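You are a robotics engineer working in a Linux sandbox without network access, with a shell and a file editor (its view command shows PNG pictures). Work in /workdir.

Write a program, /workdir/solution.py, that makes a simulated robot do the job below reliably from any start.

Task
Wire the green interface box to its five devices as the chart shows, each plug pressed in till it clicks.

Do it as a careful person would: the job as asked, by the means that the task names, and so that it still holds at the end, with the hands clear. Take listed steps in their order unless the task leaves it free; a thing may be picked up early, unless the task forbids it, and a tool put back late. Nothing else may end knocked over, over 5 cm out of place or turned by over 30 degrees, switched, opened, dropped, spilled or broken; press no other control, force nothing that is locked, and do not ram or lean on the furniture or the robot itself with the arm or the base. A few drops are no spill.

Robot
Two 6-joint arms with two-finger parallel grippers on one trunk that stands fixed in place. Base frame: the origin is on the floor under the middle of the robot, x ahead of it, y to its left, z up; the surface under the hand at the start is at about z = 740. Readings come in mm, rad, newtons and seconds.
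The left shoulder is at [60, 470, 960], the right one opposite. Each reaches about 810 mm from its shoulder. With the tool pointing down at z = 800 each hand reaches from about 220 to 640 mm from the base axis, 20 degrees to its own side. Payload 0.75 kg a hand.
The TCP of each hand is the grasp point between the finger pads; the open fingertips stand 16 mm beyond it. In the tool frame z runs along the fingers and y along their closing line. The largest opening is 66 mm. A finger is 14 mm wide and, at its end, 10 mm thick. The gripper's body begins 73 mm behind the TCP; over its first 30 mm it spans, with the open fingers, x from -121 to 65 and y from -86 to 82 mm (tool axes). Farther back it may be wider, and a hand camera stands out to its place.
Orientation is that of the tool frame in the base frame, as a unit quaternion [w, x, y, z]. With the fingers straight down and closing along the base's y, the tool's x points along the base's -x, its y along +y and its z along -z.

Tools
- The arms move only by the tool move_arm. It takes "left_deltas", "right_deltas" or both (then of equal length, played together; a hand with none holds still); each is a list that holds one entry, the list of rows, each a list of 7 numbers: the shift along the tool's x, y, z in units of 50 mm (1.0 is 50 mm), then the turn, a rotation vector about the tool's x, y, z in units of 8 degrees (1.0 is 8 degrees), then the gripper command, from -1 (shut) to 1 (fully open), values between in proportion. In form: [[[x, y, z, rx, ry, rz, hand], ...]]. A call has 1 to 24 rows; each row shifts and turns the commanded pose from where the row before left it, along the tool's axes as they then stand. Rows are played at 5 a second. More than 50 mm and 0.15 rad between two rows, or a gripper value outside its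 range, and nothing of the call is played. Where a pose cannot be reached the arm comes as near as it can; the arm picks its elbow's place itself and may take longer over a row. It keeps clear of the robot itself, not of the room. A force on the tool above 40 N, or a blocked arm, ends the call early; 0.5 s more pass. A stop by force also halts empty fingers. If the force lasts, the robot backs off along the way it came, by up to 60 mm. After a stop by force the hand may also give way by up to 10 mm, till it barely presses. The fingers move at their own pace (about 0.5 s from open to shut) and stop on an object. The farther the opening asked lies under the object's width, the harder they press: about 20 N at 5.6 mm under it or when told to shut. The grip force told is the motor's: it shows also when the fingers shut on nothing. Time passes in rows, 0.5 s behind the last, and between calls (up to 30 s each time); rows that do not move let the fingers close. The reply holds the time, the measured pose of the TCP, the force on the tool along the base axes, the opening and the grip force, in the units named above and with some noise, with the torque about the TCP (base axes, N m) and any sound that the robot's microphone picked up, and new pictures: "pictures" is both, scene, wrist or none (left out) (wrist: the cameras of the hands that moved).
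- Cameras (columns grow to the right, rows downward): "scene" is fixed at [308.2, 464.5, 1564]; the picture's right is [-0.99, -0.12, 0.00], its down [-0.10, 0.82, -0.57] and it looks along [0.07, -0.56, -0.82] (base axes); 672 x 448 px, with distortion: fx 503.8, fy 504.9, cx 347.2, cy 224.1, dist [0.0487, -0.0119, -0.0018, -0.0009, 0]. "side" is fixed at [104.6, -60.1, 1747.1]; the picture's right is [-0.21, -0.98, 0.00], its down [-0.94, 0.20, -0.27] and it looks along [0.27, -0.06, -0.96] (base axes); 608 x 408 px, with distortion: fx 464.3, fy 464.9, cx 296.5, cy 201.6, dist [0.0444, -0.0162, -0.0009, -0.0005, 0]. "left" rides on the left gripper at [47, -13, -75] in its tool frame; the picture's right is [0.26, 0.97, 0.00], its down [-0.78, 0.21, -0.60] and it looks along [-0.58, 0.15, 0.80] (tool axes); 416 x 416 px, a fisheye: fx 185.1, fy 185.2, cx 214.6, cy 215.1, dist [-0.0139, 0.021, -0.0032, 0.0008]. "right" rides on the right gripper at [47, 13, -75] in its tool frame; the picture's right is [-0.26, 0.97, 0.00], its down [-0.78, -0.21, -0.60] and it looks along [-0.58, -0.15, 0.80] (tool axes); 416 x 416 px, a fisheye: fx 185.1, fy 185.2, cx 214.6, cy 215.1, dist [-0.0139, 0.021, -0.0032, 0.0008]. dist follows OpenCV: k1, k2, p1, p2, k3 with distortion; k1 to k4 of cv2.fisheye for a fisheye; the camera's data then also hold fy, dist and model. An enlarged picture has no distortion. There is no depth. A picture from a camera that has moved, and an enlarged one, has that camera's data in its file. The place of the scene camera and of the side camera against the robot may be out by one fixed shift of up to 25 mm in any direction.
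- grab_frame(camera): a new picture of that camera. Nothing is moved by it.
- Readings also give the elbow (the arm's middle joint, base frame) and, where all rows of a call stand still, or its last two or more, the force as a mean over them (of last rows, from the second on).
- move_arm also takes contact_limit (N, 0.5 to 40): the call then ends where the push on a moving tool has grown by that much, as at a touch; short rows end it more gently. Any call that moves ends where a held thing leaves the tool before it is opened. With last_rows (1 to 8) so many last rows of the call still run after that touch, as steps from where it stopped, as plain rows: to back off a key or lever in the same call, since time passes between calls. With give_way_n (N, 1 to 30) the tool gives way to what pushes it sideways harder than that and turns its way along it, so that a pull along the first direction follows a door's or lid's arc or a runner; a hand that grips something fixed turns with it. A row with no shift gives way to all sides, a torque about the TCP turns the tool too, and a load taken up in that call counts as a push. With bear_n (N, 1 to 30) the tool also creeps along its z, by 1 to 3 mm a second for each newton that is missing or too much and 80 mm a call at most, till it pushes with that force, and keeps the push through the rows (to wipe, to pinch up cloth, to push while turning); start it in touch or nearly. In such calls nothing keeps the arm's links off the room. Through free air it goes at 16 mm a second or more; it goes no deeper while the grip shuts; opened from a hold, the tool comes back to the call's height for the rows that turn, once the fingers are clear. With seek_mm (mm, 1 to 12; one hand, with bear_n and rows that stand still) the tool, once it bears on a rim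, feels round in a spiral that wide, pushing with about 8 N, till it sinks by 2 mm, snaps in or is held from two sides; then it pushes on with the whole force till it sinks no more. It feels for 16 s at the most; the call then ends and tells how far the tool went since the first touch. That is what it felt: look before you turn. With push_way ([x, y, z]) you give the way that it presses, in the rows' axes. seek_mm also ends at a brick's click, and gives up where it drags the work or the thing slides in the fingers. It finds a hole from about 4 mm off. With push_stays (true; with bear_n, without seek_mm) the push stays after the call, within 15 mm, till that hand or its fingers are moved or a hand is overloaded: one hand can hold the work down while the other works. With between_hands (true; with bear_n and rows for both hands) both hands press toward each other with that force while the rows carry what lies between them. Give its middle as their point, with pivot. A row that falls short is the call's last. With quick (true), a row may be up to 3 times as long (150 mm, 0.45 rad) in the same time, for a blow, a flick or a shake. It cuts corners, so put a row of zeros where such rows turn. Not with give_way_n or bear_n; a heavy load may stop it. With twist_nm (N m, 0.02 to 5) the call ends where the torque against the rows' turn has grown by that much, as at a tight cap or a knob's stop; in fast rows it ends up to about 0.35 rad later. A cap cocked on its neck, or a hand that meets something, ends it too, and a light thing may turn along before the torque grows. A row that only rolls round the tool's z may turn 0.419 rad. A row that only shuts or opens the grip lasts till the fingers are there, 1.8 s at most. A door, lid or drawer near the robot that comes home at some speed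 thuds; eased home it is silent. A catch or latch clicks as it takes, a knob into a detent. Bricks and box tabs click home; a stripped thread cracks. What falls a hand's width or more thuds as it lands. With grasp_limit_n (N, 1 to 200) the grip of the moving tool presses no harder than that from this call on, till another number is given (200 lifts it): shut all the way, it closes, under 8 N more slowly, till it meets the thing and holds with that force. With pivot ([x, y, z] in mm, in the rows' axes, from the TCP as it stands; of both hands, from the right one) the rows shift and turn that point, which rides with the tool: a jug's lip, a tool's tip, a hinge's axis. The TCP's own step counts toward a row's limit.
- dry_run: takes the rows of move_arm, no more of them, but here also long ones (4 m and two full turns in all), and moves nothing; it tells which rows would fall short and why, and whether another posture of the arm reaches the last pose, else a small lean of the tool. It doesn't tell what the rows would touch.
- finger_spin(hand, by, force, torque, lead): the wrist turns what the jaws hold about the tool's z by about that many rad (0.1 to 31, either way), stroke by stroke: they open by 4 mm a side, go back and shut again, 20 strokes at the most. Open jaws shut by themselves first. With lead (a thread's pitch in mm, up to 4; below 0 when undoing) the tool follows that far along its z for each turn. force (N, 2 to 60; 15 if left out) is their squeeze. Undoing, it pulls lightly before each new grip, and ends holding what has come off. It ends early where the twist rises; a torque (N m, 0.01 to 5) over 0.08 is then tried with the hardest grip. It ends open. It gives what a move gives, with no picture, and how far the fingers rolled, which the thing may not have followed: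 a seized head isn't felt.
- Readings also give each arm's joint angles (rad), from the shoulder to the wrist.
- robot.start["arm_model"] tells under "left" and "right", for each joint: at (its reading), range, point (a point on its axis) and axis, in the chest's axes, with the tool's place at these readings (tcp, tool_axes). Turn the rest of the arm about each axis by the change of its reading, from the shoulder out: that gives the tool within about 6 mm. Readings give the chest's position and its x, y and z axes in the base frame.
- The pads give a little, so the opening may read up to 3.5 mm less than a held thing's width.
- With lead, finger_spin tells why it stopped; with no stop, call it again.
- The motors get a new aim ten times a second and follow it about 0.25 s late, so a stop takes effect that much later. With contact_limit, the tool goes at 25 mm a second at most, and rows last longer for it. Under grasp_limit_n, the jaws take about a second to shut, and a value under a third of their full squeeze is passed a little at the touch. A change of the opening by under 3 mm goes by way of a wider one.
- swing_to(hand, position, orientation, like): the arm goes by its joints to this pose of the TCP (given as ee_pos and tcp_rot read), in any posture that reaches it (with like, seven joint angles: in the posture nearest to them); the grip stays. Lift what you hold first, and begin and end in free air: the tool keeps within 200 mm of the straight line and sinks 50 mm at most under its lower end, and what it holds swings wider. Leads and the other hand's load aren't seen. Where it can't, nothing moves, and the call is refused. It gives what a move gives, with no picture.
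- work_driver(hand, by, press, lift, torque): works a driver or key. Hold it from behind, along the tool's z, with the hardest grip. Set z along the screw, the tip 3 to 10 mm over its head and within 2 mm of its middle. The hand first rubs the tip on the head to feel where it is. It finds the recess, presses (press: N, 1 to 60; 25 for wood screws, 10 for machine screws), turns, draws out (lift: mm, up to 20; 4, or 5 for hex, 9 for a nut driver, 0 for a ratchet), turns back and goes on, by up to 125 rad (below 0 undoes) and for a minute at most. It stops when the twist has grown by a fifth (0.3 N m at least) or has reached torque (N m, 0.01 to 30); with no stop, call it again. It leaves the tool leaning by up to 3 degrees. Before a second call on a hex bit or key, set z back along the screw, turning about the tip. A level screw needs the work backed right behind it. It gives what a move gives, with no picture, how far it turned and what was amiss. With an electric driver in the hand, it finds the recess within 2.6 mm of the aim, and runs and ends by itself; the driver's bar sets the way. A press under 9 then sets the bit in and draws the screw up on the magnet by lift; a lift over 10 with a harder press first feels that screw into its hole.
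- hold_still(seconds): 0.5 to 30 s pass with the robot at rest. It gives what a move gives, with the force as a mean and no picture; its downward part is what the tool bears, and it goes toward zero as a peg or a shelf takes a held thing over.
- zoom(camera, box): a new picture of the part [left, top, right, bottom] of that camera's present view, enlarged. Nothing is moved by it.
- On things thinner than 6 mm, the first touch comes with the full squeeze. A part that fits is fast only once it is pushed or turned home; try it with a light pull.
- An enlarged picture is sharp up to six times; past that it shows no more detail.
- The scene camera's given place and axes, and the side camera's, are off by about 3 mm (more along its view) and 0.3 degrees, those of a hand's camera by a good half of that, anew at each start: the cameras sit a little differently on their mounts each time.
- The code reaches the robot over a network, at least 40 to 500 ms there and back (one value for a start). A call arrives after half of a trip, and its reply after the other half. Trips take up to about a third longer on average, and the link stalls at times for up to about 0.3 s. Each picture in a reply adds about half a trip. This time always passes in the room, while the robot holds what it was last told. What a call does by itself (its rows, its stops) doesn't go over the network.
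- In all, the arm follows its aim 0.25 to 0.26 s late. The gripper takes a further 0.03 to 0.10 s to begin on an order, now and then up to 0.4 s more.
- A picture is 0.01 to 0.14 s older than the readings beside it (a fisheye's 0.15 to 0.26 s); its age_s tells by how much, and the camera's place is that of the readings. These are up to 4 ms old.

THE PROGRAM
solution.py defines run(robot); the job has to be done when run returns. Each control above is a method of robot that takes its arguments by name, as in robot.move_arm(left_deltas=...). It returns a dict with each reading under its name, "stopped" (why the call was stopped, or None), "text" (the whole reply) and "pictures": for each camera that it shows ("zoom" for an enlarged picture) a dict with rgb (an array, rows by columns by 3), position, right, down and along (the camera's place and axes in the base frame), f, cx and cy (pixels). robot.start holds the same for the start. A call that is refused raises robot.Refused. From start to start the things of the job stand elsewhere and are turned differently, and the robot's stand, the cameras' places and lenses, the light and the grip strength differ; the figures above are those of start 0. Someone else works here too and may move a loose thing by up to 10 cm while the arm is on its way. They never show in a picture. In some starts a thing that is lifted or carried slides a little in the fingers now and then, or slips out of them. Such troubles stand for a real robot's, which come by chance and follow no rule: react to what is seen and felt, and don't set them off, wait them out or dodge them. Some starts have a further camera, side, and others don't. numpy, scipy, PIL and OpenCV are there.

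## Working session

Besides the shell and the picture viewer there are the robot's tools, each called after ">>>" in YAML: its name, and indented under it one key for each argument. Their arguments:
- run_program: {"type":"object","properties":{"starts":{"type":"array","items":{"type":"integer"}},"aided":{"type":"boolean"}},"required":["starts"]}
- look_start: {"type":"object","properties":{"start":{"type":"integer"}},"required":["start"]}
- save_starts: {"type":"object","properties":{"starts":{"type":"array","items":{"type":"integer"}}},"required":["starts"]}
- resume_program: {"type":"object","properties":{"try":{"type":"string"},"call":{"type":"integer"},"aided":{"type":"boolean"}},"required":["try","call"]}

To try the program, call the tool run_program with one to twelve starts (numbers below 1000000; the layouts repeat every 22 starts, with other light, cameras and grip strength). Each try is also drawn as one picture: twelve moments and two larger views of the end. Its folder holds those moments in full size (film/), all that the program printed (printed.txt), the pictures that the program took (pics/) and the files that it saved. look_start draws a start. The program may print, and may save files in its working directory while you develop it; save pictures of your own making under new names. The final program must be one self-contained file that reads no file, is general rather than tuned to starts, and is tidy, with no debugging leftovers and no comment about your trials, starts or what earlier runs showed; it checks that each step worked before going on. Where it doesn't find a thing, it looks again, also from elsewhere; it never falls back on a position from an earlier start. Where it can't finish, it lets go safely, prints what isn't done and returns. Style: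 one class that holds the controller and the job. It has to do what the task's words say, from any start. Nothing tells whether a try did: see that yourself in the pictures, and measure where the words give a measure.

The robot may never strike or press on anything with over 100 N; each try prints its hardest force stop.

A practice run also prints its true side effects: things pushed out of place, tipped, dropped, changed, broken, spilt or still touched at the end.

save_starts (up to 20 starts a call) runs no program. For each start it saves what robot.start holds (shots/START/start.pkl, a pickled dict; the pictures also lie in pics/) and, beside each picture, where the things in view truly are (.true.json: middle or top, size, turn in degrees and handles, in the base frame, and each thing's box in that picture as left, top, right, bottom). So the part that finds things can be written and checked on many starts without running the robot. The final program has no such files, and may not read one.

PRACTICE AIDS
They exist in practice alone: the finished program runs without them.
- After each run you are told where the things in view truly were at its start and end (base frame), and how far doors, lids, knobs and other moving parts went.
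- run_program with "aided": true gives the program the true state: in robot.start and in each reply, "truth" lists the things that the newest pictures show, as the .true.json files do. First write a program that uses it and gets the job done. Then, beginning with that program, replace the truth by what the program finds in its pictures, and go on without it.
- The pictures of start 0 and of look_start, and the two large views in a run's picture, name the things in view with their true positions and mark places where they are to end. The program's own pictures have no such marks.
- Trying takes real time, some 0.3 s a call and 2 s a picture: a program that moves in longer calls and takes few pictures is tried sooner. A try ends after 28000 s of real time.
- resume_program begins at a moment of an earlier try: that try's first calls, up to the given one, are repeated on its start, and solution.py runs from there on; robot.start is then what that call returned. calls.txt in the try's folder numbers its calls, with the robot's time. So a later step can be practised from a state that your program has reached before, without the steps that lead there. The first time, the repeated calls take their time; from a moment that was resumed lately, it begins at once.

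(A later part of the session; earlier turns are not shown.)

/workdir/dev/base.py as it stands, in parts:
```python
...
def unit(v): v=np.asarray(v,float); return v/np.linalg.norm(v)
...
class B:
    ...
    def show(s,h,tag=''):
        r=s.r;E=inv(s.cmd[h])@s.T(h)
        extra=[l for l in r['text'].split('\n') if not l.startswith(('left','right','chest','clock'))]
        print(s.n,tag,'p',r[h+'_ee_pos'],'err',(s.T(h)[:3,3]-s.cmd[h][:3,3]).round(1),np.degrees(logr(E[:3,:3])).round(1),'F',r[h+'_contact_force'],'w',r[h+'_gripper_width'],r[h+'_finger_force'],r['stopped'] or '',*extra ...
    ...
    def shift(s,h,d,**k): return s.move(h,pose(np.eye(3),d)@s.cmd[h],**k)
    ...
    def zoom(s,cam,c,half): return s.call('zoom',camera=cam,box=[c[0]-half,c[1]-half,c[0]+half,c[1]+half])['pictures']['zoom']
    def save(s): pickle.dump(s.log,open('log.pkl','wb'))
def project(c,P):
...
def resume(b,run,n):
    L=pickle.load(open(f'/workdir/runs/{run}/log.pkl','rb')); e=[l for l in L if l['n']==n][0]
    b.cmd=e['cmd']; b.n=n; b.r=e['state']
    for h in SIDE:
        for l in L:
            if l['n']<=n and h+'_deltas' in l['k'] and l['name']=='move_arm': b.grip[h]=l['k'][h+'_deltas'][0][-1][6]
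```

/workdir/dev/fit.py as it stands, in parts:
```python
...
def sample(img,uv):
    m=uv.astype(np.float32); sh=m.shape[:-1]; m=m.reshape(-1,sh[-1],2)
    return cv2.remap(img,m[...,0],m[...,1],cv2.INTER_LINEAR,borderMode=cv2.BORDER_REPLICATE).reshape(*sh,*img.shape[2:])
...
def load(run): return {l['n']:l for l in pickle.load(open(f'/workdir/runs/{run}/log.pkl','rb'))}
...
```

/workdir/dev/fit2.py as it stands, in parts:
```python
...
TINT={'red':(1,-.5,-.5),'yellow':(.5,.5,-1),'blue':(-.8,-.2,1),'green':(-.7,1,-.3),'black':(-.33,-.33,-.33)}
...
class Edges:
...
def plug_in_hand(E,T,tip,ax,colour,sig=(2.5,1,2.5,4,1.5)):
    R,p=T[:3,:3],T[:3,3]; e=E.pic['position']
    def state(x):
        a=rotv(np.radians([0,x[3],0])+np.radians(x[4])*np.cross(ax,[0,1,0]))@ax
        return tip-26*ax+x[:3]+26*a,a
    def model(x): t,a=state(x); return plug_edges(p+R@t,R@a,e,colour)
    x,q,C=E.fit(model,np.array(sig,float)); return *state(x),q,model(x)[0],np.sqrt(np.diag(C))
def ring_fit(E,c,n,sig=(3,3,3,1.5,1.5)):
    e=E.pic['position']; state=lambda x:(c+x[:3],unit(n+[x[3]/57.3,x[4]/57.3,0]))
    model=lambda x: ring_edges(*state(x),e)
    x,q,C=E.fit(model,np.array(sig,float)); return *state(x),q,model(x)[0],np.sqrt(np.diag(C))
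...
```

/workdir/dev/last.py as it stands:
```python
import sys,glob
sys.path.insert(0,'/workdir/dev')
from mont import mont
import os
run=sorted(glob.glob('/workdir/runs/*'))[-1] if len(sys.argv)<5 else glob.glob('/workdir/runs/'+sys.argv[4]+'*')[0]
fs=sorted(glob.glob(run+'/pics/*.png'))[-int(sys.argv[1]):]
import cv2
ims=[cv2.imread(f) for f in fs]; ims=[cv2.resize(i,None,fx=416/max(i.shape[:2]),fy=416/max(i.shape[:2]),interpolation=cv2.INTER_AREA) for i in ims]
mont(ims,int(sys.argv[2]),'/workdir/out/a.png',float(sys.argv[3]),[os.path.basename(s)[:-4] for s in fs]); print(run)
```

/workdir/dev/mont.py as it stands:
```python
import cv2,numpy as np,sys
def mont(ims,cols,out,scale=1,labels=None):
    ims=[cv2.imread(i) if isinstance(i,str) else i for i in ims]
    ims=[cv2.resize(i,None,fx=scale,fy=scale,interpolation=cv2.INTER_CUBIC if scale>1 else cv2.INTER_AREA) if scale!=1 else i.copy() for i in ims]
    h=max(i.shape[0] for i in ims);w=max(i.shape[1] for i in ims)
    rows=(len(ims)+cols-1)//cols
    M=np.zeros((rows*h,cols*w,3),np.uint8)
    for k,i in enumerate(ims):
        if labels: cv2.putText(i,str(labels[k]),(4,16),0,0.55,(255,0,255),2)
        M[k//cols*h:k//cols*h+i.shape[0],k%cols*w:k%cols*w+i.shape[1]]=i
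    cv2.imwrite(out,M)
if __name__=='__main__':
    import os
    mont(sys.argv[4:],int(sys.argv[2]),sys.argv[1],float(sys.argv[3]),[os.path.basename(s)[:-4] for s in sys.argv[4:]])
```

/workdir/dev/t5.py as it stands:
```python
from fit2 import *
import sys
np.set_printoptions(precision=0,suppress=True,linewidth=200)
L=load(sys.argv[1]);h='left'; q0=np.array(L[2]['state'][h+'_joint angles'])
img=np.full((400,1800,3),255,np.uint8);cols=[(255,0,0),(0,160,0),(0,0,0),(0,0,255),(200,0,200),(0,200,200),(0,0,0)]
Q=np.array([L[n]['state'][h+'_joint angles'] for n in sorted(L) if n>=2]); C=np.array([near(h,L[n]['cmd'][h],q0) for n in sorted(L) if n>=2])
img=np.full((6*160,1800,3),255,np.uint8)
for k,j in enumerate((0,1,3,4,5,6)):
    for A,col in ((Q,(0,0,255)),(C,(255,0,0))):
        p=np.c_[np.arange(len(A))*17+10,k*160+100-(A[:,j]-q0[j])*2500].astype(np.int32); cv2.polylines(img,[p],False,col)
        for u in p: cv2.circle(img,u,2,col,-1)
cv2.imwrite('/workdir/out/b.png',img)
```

>>> run_program:
  starts: [0,1]

```text
start 0: the program ran to its end; ended at 110 s after 104 calls; force stops 0; side effects: none; picture: runs/011_start0/film.png
truly, at the start (base frame, mm): yellow lead middle [369.0, -136.0, 743.0]; yellow plug middle [369.0, 124.0, 747.0], turned 180.0 degrees; yellow plug middle [369.0, -396.0, 747.0], turned 1.0 degrees; blue lead middle [447.0, -140.0, 743.0]; blue plug middle [447.0, 120.0, 747.0], turned 2.0 degrees; blue plug middle [447.0, -400.0, 747.0], turned 2.0 degrees; green lead middle [346.0, -37.0, 743.0]; green plug middle [345.0, 223.0, 747.0], turned 180.0 degrees; green plug middle [347.0, -296.0, 747.0], turned 9.0 degrees; red lead middle [405.0, -50.0, 743.0]; red plug middle [423.0, 208.0, 747.0], turned 169.0 degrees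; red plug middle [386.0, -309.0, 747.0], turned -4.0 degrees; black lead middle [310.0, -152.0, 743.0]; black plug middle [331.0, 107.0, 747.0], turned 176.0 degrees; black plug middle [292.0, -411.0, 747.0], turned -4.0 degrees
truly, at the end (base frame, mm): yellow lead middle [369.0, -136.0, 743.0]; yellow plug middle [369.0, 124.0, 747.0], turned 180.0 degrees; yellow plug middle [369.0, -396.0, 747.0], turned 1.0 degrees; blue lead middle [447.0, -140.0, 743.0]; blue plug middle [447.0, 120.0, 747.0], turned 2.0 degrees; blue plug middle [447.0, -400.0, 747.0], turned 2.0 degrees; green lead middle [346.0, -37.0, 743.0]; green plug middle [345.0, 223.0, 747.0], turned 180.0 degrees; green plug middle [347.0, -296.0, 747.0], turned 9.0 degrees; red lead middle [405.0, -50.0, 743.0]; red plug middle [423.0, 208.0, 747.0], turned 169.0 degrees; red plug middle [386.0, -309.0, 747.0], turned -4.0 degrees; black lead middle [310.0, -152.0, 743.0]; black plug middle [331.0, 107.0, 747.0], turned 176.0 degrees; black plug middle [292.0, -411.0, 747.0], turned -4.0 degrees; wiring chart middle [751.0, -99.0, 873.0], turned -100.0 degrees

start 1: the program crashed; ended at 21 s after 17 calls; force stops 1, the hardest at 48 N; side effects: none; picture: runs/011_start1/film.png
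truly, at the start (base frame, mm): yellow lead middle [348.0, -39.0, 743.0]; yellow plug middle [345.0, 220.0, 747.0], turned 2.0 degrees; yellow plug middle [349.0, -299.0, 747.0], turned 179.0 degrees; blue lead middle [442.0, 34.0, 743.0]; blue plug middle [442.0, 294.0, 747.0], turned 1.0 degrees; blue plug middle [441.0, -225.0, 747.0], turned 1.0 degrees; green lead middle [311.0, 15.0, 746.0]; green plug middle [353.0, 268.0, 747.0], turned 3.0 degrees; green plug middle [262.0, -239.0, 747.0], turned 178.0 degrees; red lead middle [405.0, 124.0, 743.0]; red plug middle [392.0, 383.0, 747.0], turned -179.0 degrees; red plug middle [418.0, -135.0, 747.0], turned 3.0 degrees; black lead middle [307.0, 101.0, 744.0]; black plug middle [300.0, 360.0, 747.0], turned -173.0 degrees; black plug middle [316.0, -158.0, 747.0], turned 2.0 degrees
truly, at the end (base frame, mm): yellow lead middle [348.0, -39.0, 743.0]; yellow plug middle [345.0, 220.0, 747.0], turned 2.0 degrees; yellow plug middle [349.0, -299.0, 747.0], turned 179.0 degrees; blue lead middle [442.0, 34.0, 743.0]; blue plug middle [442.0, 294.0, 747.0], turned 1.0 degrees; blue plug middle [441.0, -225.0, 747.0], turned 1.0 degrees; green lead middle [311.0, 15.0, 746.0]; green plug middle [353.0, 268.0, 747.0], turned 3.0 degrees; green plug middle [262.0, -239.0, 747.0], turned 178.0 degrees; red lead middle [405.0, 124.0, 743.0]; red plug middle [392.0, 383.0, 747.0], turned -179.0 degrees; red plug middle [418.0, -135.0, 747.0], turned 3.0 degrees; black lead middle [307.0, 101.0, 744.0]; black plug middle [300.0, 360.0, 747.0], turned -173.0 degrees; black plug middle [316.0, -158.0, 747.0], turned 2.0 degrees; red scrap tray middle [344.0, -590.0, 754.0], turned -90.0 degrees
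16 25 p [299.2, -331.4, 759.0] err [-0.8 -1.4  7. ] [-0.1  0.9  0.3] F [-1.6, 0.1, -0.2] w 66.1 0.1 stopped in row 1 (right hand): the force on the tool passed its limit at 48 N (the readings are from after the stop); the commanded pose is now the measured one stops so far: 1, the hardest at 48 N stopped in row 1 (right hand): the force on the tool passed its limit at 48 N (the readings are from after the stop); the commanded pose is now the measured one
Traceback (most recent call last):
  File "solution.py", line 19, in run
    b.show(h,a); b.zoom('scene',project(robot.start['pictures']['scene'],[300,-390,790]).round().tolist(),110); b.call('grab_frame',camera=h)
                 ~~~~~~^^^^^^^^^^^^^^^^^^^^^^^^^^^^^^^^^^^^^^^^^^^^^^^^^^^^^^^^^^^^^^^^^^^^^^^^^^^^^^^^^^^^^^^
  File "/workdir/dev/base.py", line 73, in zoom
    def zoom(s,cam,c,half): return s.call('zoom',camera=cam,box=[c[0]-half,c[1]-half,c[0]+half,c[1]+half])['pictures']['zoom']
                                   ~~~~~~^^^^^^^^^^^^^^^^^^^^^^^^^^^^^^^^^^^^^^^^^^^^^^^^^^^^^^^^^^^^^^^^^
  File "/workdir/dev/base.py", line 41, in call
    r=getattr(s.robot,name)(**k); s.n+=1
Refused: 449.0 is not a number from 0 to 448
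```

```bash
cd /workdir; python3 dev/last.py 8 4 1; cd dev; python3 t5.py 011_start0
```

```text
/workdir/runs/011_start1
```

View /workdir/out/a.png

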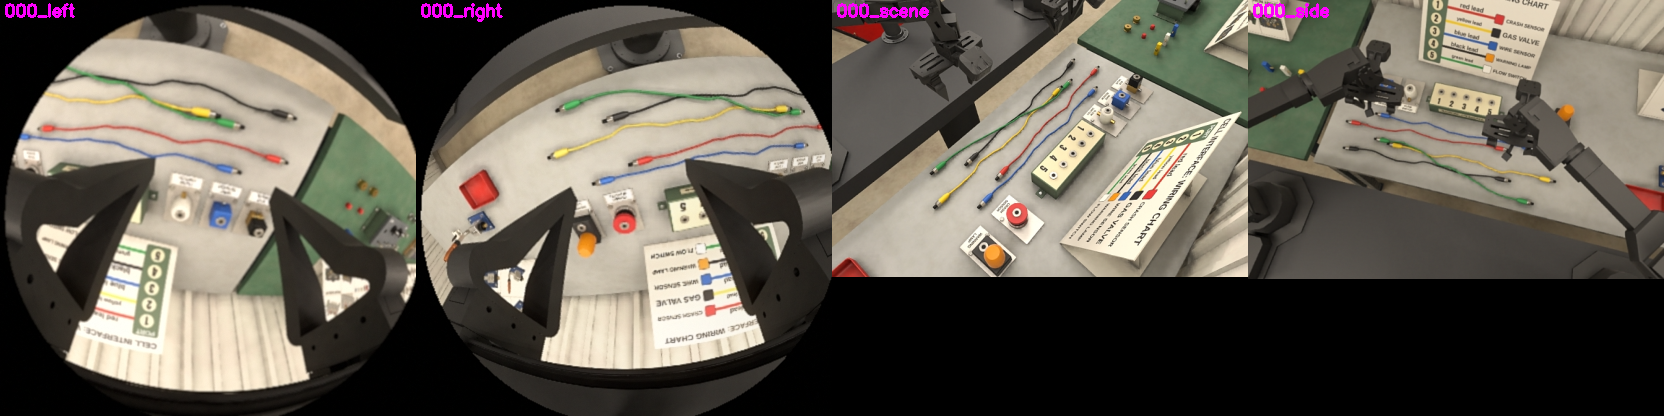

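View /workdir/out/b.png

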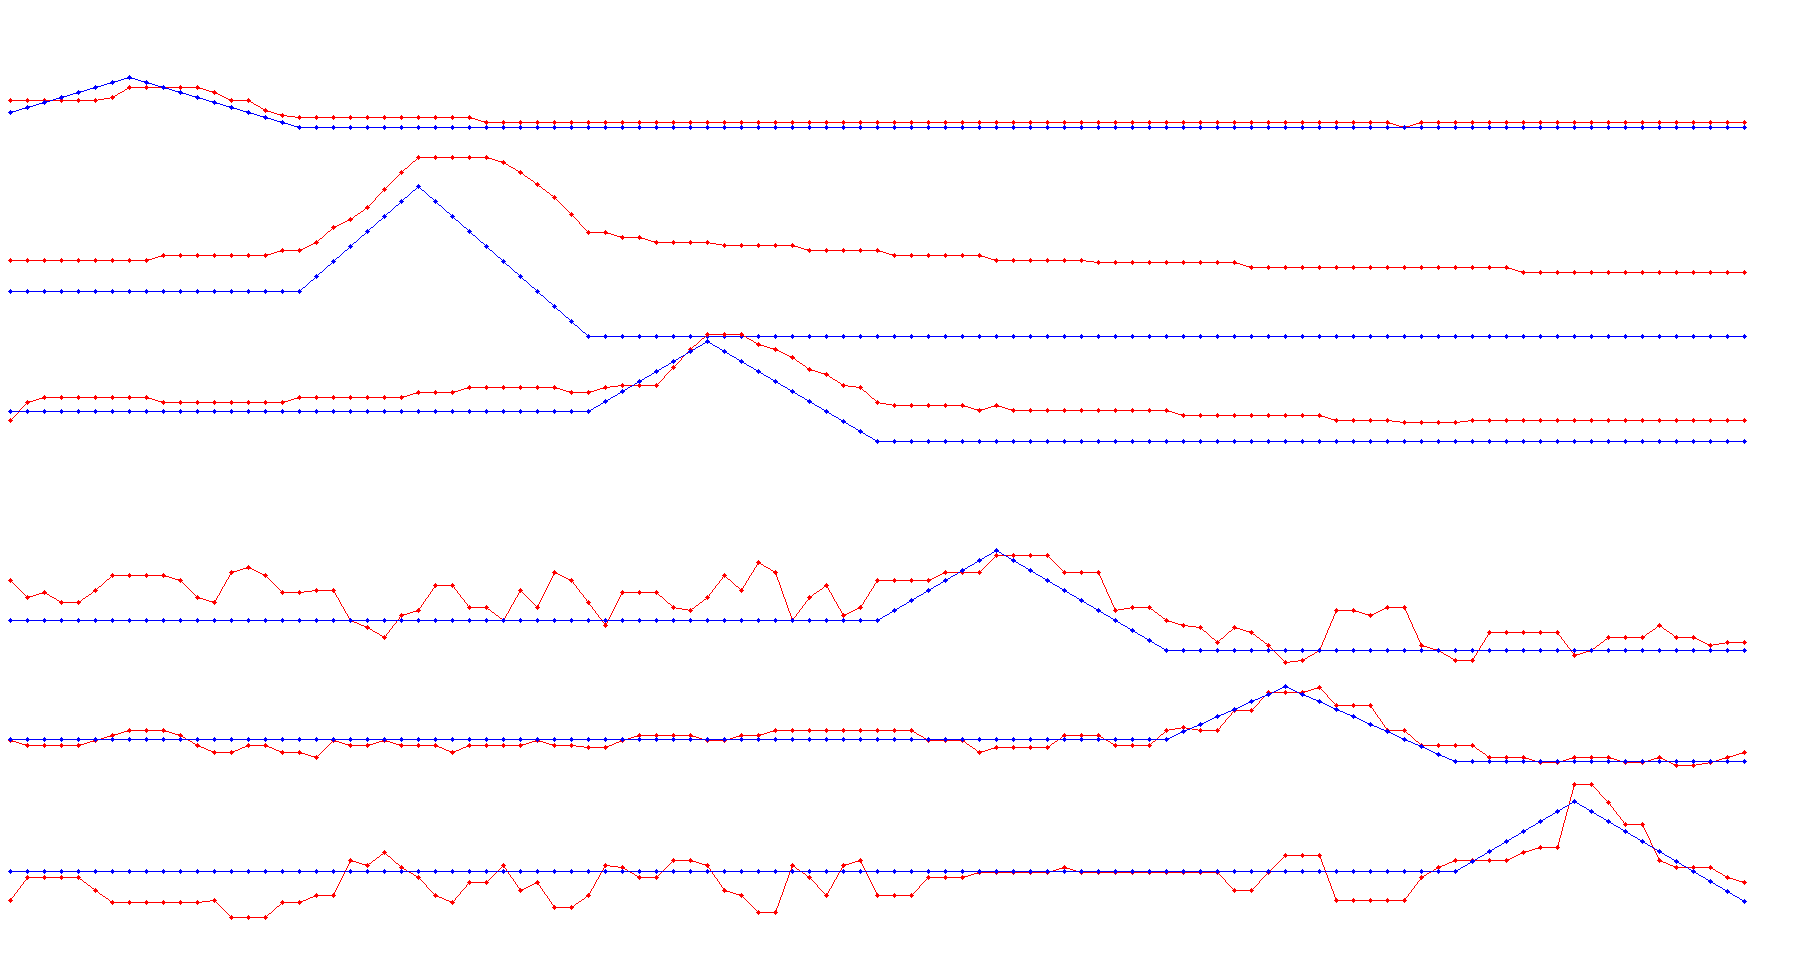

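```bash
cd /workdir; cat > solution.py <<'E'
import sys; sys.path.insert(0,'/workdir/dev')
from fit2 import *
np.set_printoptions(precision=2,suppress=True,linewidth=200)
def run(robot):
    b=B(robot); h='left'; resume(b,'010_start0',52)
    tip=np.array([32.2,-.5,17.9]); ax=unit([.94,0,.34]); c=np.array([559,-29.8,798.7]); n=unit([-.007,-.024,1])
    def look():
        nonlocal tip,ax
        pic=b.zoom(h,(225,160),55); T=b.T(h); R,p=T[:3,:3],T[:3,3]; E=Edges(pic)
        tip,ax,q,_,_=plug_in_hand(E,T,tip,ax,'red')
        c2,n2,q2,_,_=ring_fit(E,c,n,(1,1,1,.5,.5)); print('  plug',tip,ax,round(q,2),'ring',c2,round(q2,2),'rel',p+R@tip-c2,np.degrees(np.cross(R@ax,-n)))
    p0=b.T(h)[:3,3]+[-.5,0,0]
    for i in range(14):
        d=(p0-b.T(h)[:3,3])*[1,1,0]+[-1,.3,-3]
        r=b.shift(h,d); b.show(h)
        if i%3==2: look()
        if 'click' in r['text']: break
    look(); print(r['text'][-300:], [k for k in r if not k.startswith(('left','right'))])
    b.shift(h,[0,0,0],grip=-.1,rest=3); b.show(h); look()
    b.save()
E
```

```text
(no output)
```

>>> resume_program:
  try: "010_start0"
  call: 52

```text
start 0: the program ran to its end; ended at 76 s after 21 calls; force stops 0; side effects: none; picture: runs/012_start0/film.png
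truly, at the start (base frame, mm): yellow lead middle [369.0, -136.0, 743.0]; yellow plug middle [369.0, 124.0, 747.0], turned 180.0 degrees; yellow plug middle [369.0, -396.0, 747.0], turned 1.0 degrees; blue lead middle [447.0, -140.0, 743.0]; blue plug middle [447.0, 120.0, 747.0], turned 2.0 degrees; blue plug middle [447.0, -400.0, 747.0], turned 2.0 degrees; green lead middle [346.0, -37.0, 743.0]; green plug middle [345.0, 223.0, 747.0], turned 180.0 degrees; green plug middle [347.0, -296.0, 747.0], turned 9.0 degrees; red lead middle [405.0, -50.0, 743.0]; red plug middle [423.0, 208.0, 747.0], turned 169.0 degrees; red plug middle [386.0, -309.0, 747.0], turned -4.0 degrees; black lead middle [310.0, -152.0, 743.0]; black plug middle [331.0, 107.0, 747.0], turned 176.0 degrees; black plug middle [292.0, -411.0, 747.0], turned -4.0 degrees
truly, at the end (base frame, mm): yellow lead middle [368.0, -136.0, 744.0]; yellow plug middle [369.0, 124.0, 748.0], turned 173.0 degrees; yellow plug middle [369.0, -396.0, 748.0], turned -180.0 degrees; blue lead middle [447.0, -140.0, 743.0]; blue plug middle [447.0, 120.0, 747.0], turned 2.0 degrees; blue plug middle [447.0, -400.0, 747.0], turned 2.0 degrees; green lead middle [346.0, -37.0, 743.0]; green plug middle [345.0, 223.0, 747.0], turned 180.0 degrees; green plug middle [347.0, -296.0, 747.0], turned 9.0 degrees; red lead middle [512.0, -174.0, 826.0]; red plug middle [554.0, -42.0, 814.0], turned -33.0 degrees; red plug middle [385.0, -338.0, 748.0], turned -20.0 degrees; black lead middle [310.0, -152.0, 743.0]; black plug middle [331.0, 107.0, 747.0], turned 176.0 degrees; black plug middle [292.0, -411.0, 747.0], turned -4.0 degrees; wiring chart middle [751.0, -99.0, 873.0], turned -100.0 degrees
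 [5.7 2.8 4.6] [-0.4 -0.4  0.1] F [-0.5, -0.7, 9.1] w 14.1 20.0 
55  p [554.6, -27.9, 829.5] err [7.1 2.8 7.5] [-0.4 -0.6  0. ] F [2.4, -1.8, 8.8] w 14.1 20.1 
  plug [32.54 -0.44 17.31] [0.95 0.01 0.32] 0.65 ring [558.7  -29.61 798.71] 0.47 rel [ 0.87 -0.18 -5.69] [ 0.29 -0.88 -0.02]
57  p [554.3, -27.9, 829.1] err [ 8.2  2.8 10.1] [-0.6 -0.9  0.1] F [-1.2, 3.4, 11.4] w 14.1 20.2 
58  p [554.0, -27.8, 828.3] err [ 9.   2.9 12.3] [-0.6 -1.3 -0. ] F [-0.3, 2.3, 12.9] w 14.1 19.9 
59  p [553.9, -27.8, 827.8] err [ 9.7  3.  14.8] [-0.7 -1.4 -0.1] F [-2.5, 6.4, 14.7] w 14.1 20.4 
  plug [32.57 -0.24 17.62] [0.95 0.01 0.33] 0.62 ring [559.13 -29.88 798.25] 0.5 rel [ 0.51  0.11 -6.98] [ 0.48 -0.07  0.  ]
61  p [553.9, -27.8, 823.7] err [10.4  3.1 13.7] [-0.6 -1.4  0.1] F [-2.5, 5.6, 14.1] w 14.1 20.3  heard: snap
62  p [554.0, -27.8, 823.6] err [11.2  3.2 16.6] [-0.6 -1.7 -0.1] F [2.1, -0.2, 12.6] w 14.1 19.7 
63  p [554.0, -27.8, 823.5] err [12.   3.3 19.5] [-0.7 -1.9 -0.2] F [-0.2, 1.7, 13.7] w 14.1 20.1 
  plug [32.32 -0.48 17.47] [0.95 0.01 0.31] 0.42 ring [559.6  -29.57 798.08] 0.5 rel [  0.3   -0.55 -10.77] [ 0.59 -0.4  -0.01]
65  p [553.9, -27.8, 823.4] err [12.7  3.4 22.4] [-0.8 -2.2 -0.3] F [-0.8, 2.8, 15.4] w 14.1 19.4 
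66  p [553.9, -27.8, 823.3] err [13.4  3.5 25.3] [-0.8 -2.5 -0.3] F [-1.8, 5.3, 18.3] w 14.1 20.2 
67  p [554.4, -28.1, 823.0] err [14.6  3.3 28. ] [-1.  -2.6 -0.2] F [-7.8, 11.3, 21.2] w 14.2 20.1 
  plug [32.95 -0.41 15.59] [0.96 0.01 0.28] 0.46 ring [558.8  -29.62 798.04] 0.57 rel [  0.07  -0.17 -11.18] [-0.08 -1.6  -0.04]
69  p [554.6, -28.1, 822.8] err [16.   3.1 30.8] [-0.9 -3.  -0.5] F [-4.6, 7.8, 21.3] w 14.2 20.0 
70  p [554.7, -28.2, 822.6] err [17.5  2.8 33.6] [-0.9 -3.4 -0.6] F [-1.9, 5.1, 20.8] w 14.2 19.4 
  plug [32.61 -0.2  15.1 ] [0.96 0.02 0.27] 0.47 ring [558.69 -29.7  798.23] 0.74 rel [  0.61  -0.25 -11.23] [-0.1  -1.46 -0.04]
_finger_force: 0.0
right_joint angles: [-0.36, -0.307, 0.0, 2.108, 0.002, 1.36, -0.361]
right_elbow: [28.9, -456.9, 1264.7]
left joints allow a turn about the tool's z of: [5.236, -0.873]
chest position: [-0.5, 0.1, 960.2]
chest axes: [[1.0, 0.0, 0.0005], [0.0, 1.0, -0.0002], [-0.0005, 0.0002, 1.0]] ['stopped', 'text', 'clock', 'chest position', 'chest axes', 'pictures']
72  p [550.7, -27.5, 807.6] err [13.5  3.5 18.6] [-0.8 -2.1  0.1] F [3.7, -1.1, 13.1] w 29.5 0.1 
  plug [29.8   0.42 15.9 ] [0.97 0.02 0.25] 0.05 ring [557.92 -30.13 803.18] 0.06 rel [ -1.51   1.49 -28.85] [-1.32 -3.3  -0.09]
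```

```bash
cd /workdir; python3 dev/last.py 5 5 0.8
```

```text
/workdir/runs/012_start0
```

View /workdir/out/a.png

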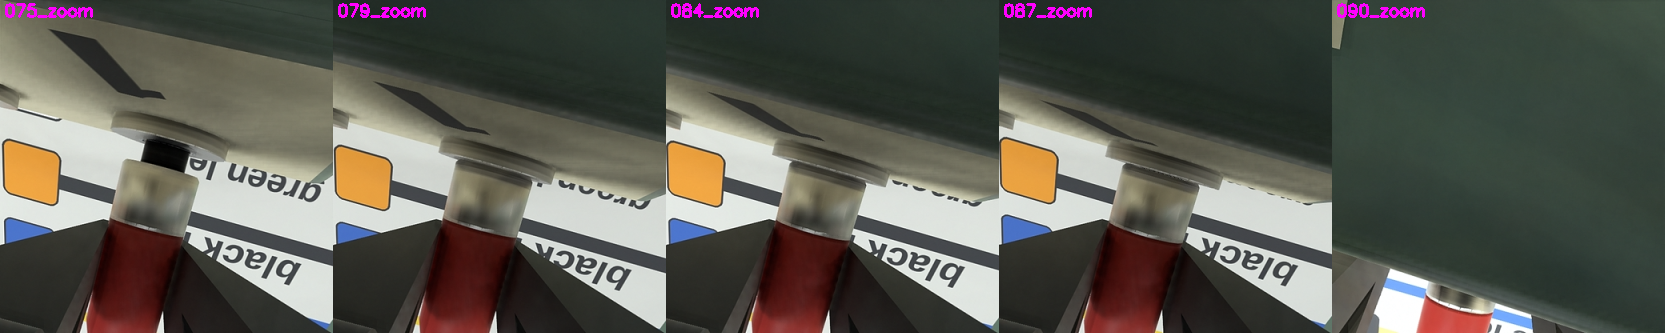

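```bash
cd /workdir; cat > dev/det.py <<'E'
from fit2 import *
import json
BENCH=740.
HUE={'red':2,'yellow':48,'green':135,'blue':218}
def ramp(v,a,b): return np.clip((v-a)/(b-a),0,1)
def top_view(pic,z,xs,ys):
    """rows follow x, columns follow y"""
    P=np.stack(np.broadcast_arrays(xs[:,None],ys[None],z),-1); uv=project(pic,P)
    d=P-pic['position']; h,w=pic['rgb'].shape[:2]
    seen=(d@pic['along']>.47*np.linalg.norm(d,axis=2))&(uv[...,0]>0)&(uv[...,1]>0)&(uv[...,0]<w-1)&(uv[...,1]<h-1)
    return sample(pic['rgb'].astype(np.float32),uv),seen
def bench_grey(img,seen):
    px=img[seen]; v=px.mean(1); px=px[(v>.6*np.percentile(v,90))&(px.min(1)>.6*px.max(1))]
    return np.median(px,0)
def colour_maps(img,grey):
    hsv=cv2.cvtColor(((img+4)/(grey+4)).astype(np.float32),cv2.COLOR_RGB2HSV); h,s,v=np.moveaxis(hsv,2,0)
    m={c:ramp(abs((h-a+180)%360-180),*((22,13) if c in('red','yellow') else (38,24)))*ramp(s,.2,.45)*ramp(v,.15,.3) for c,a in HUE.items()}
    m['black']=ramp(v,.72,.45)*np.maximum(ramp(s,.5,.3),ramp(v,.3,.15))
    return m,hsv
def find_plugs(pic,colours,step=1.5,area=(170,640,-620,560)):
    xs=np.arange(area[0],area[1],step); ys=np.arange(area[2],area[3],step)
    img,seen=top_view(pic,BENCH+7.5,xs,ys); m,hsv=colour_maps(img,bench_grey(img,seen)); out=[]
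    dark=ramp(hsv[...,2],.85,.5); free=1-dark
    pad=int(45/step)
    def blurred(a,s): return cv2.copyMakeBorder(cv2.GaussianBlur((a*seen).astype(np.float32),(0,0),s/step),pad,pad,pad,pad,cv2.BORDER_CONSTANT)
    near_=np.linalg.norm(np.stack(np.broadcast_arrays(xs[:,None],ys[None],BENCH),-1)-pic['position'],axis=2)
    nose=blurred(ramp(hsv[...,2],.85,.5)*np.maximum(ramp(hsv[...,1],.6,.4),ramp(hsv[...,2],.35,.2)),1.2)
    for c in colours:
        body=blurred(m[c],1.2); off=blurred(1-m[c],1.2)
        fat=cv2.blur(m[c]*seen,(int(12/step),)*2); I,J=np.nonzero(fat>.6)
        if not len(I): continue
        A=np.radians(np.arange(0,360,7.5)); D=np.c_[np.cos(A),np.sin(A)]; N=np.c_[-np.sin(A),np.cos(A)]
        def at(a,pts):
            return np.mean([a[pad+I[:,None]+np.rint((s*D[:,0]+t*N[:,0])/step).astype(int),pad+J[:,None]+np.rint((s*D[:,1]+t*N[:,1])/step).astype(int)] for s,t in pts],0)
        fill=at(body,[(s,t) for s in(-9,-3,3,8) for t in(-4.5,0,4.5)])
        flank=np.minimum(at(off,[(s,12) for s in(-12,-4,4,11)]),at(off,[(s,-12) for s in(-12,-4,4,11)]))
        collar=at(off,[(16,-3),(16,0),(16,3)])*(1-.5*at(nose,[(16,-3),(16,0),(16,3)]))
        tip=at(nose,[(25,0),(27,0),(29,0)]); beyond=1-at(nose,[(39,0),(28,10),(28,-10)])
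        tail=at(body,[(-15,0),(-24,0)])
        score=fill*flank*collar*(.25+.75*tip)*(.4+.6*beyond)*(.5+.5*tail)
        best=score.max(1); k=score.argmax(1)
        for _ in range(4):
            i=best.argmax()
            if best[i]<.1: break
            out.append((c,float(best[i]),np.array([xs[I[i]],ys[J[i]],BENCH+7.5]),np.r_[D[k[i]],0]))
            best[np.hypot(I-I[i],J-J[i])*step<25]=0
    return out,img,xs,ys
if __name__=='__main__':
    from mont import mont
    np.set_printoptions(precision=0,suppress=True,linewidth=200); ims=[];tp=[];fp=[]
    for s in range(26):
        d=pickle.load(open(f'/workdir/shots/{s}/start.pkl','rb'))
        th=[t for c in d['pictures'] for t in json.load(open(f'/workdir/shots/{s}/pics/000_{c}.true.json'))['things'] if t['name'].endswith('plug')]
        for h in SIDE:
            t0=time.time(); out,img,xs,ys=find_plugs(d['pictures'][h],list(TINT)); im=np.ascontiguousarray(img[...,::-1].astype(np.uint8)); errs=[]
            for c,sc,p,a in out:
                e=min((p+5.5*a-t['centre'] for t in th if t['name'].startswith(c)),key=np.linalg.norm); ok=np.linalg.norm(e)<50 and abs(a[1])>.8
                (tp if ok else fp).append((round(sc,2),c,s,h)); 
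                if ok and sc>.3: errs.append(e[:2])
                f=lambda p:(int((p[1]-ys[0])/1.5),int((p[0]-xs[0])/1.5)); cv2.arrowedLine(im,f(p),f(p+50*a),(255,0,255),1); cv2.putText(im,f'{c[:3]}{sc*100:.0f}',f(p+55*a),0,.45,(0,0,0) if ok else (0,0,255),1)
            print(s,h[0],len(errs),np.mean(errs,0) if errs else '',end='; ')
            ims.append(im)
    print(time.time()-t0); print('TP',np.histogram([t[0] for t in tp],np.arange(0,1.1,.1))[0]); print('FP',sorted(fp)[::-1][:25])
    mont(ims[:8],2,'/workdir/out/a.png')
E
cd dev; python3 det.py
```

```text
0 l 9 [-20.  -8.]; 0 r 6 [ 7. -8.]; 1 l 6 [ -9. -22.]; 1 r 8 [-14.  -2.]; 2 l 6 [-1.  0.]; 2 r 5 [ 4. -8.]; 3 l 7 [ -2. -20.]; 3 r 11 [-16.  27.]; 4 l 8 [-0. 12.]; 4 r 6 [-10.  23.]; 5 l 6 [ -6. -15.]; 5 r 5 [ 6. -3.]; 6 l 5 [-11. -32.]; 6 r 8 [-3. 12.]; 7 l 7 [3. 7.]; 7 r 7 [-11.  -3.]; 8 l 10 [ 5. 16.]; 8 r 8 [-22.   4.]; 9 l 8 [-3. 13.]; 9 r 6 [-2.  4.]; 10 l 3 [  7. -20.]; 10 r 5 [ -0. -10.]; 11 l 6 [ -2. -11.]; 11 r 9 [ 5. -4.]; 12 l 8 [-5.  5.]; 12 r 8 [11. -5.]; 13 l 9 [-3. -8.]; 13 r 9 [-9. -6.]; 14 l 7 [3. 6.]; 14 r 6 [ 11. -23.]; 15 l 10 [-2. 11.]; 15 r 6 [11. 14.]; 16 l 8 [-2. -9.]; 16 r 9 [ -4. -12.]; 17 l 8 [ -3. -16.]; 17 r 8 [-10.  -7.]; 18 l 8 [ 1. -6.]; 18 r 7 [ 13. -13.]; 19 l 4 [ -1. -31.]; 19 r 6 [  9. -28.]; 20 l 10 [  4. -24.]; 20 r 5 [-3. 19.]; 21 l 7 [11.  8.]; 21 r 8 [ 6. -6.]; 22 l 5 [-5. -1.]; 22 r 7 [  1. -13.]; 23 l 6 [ -7. -23.]; 23 r 8 [-13.  -4.]; 24 l 9 [1. 5.]; 24 r 4 [ 9. -6.]; 25 l 11 [ -3. -20.]; 25 r 5 [-1. 14.]; 1.2662527561187744
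TP [  0  61  24  12  18  23  44  67 145  62]
FP [(0.92, 'yellow', 4, 'right'), (0.84, 'red', 6, 'left'), (0.82, 'blue', 6, 'left'), (0.8, 'black', 6, 'left'), (0.78, 'blue', 4, 'right'), (0.77, 'blue', 14, 'left'), (0.75, 'blue', 14, 'right'), (0.68, 'blue', 19, 'right'), (0.5, 'blue', 20, 'right'), (0.44, 'yellow', 19, 'right'), (0.43, 'blue', 17, 'right'), (0.39, 'yellow', 9, 'left'), (0.39, 'black', 16, 'left'), (0.36, 'blue', 19, 'right'), (0.34, 'black', 10, 'left'), (0.34, 'black', 10, 'left'), (0.33, 'blue', 17, 'right'), (0.33, 'black', 17, 'right'), (0.33, 'black', 5, 'left'), (0.32, 'blue', 15, 'right'), (0.32, 'blue', 0, 'left'), (0.32, 'black', 21, 'left'), (0.32, 'black', 6, 'right'), (0.31, 'yellow', 25, 'right'), (0.31, 'yellow', 23, 'left')]
```

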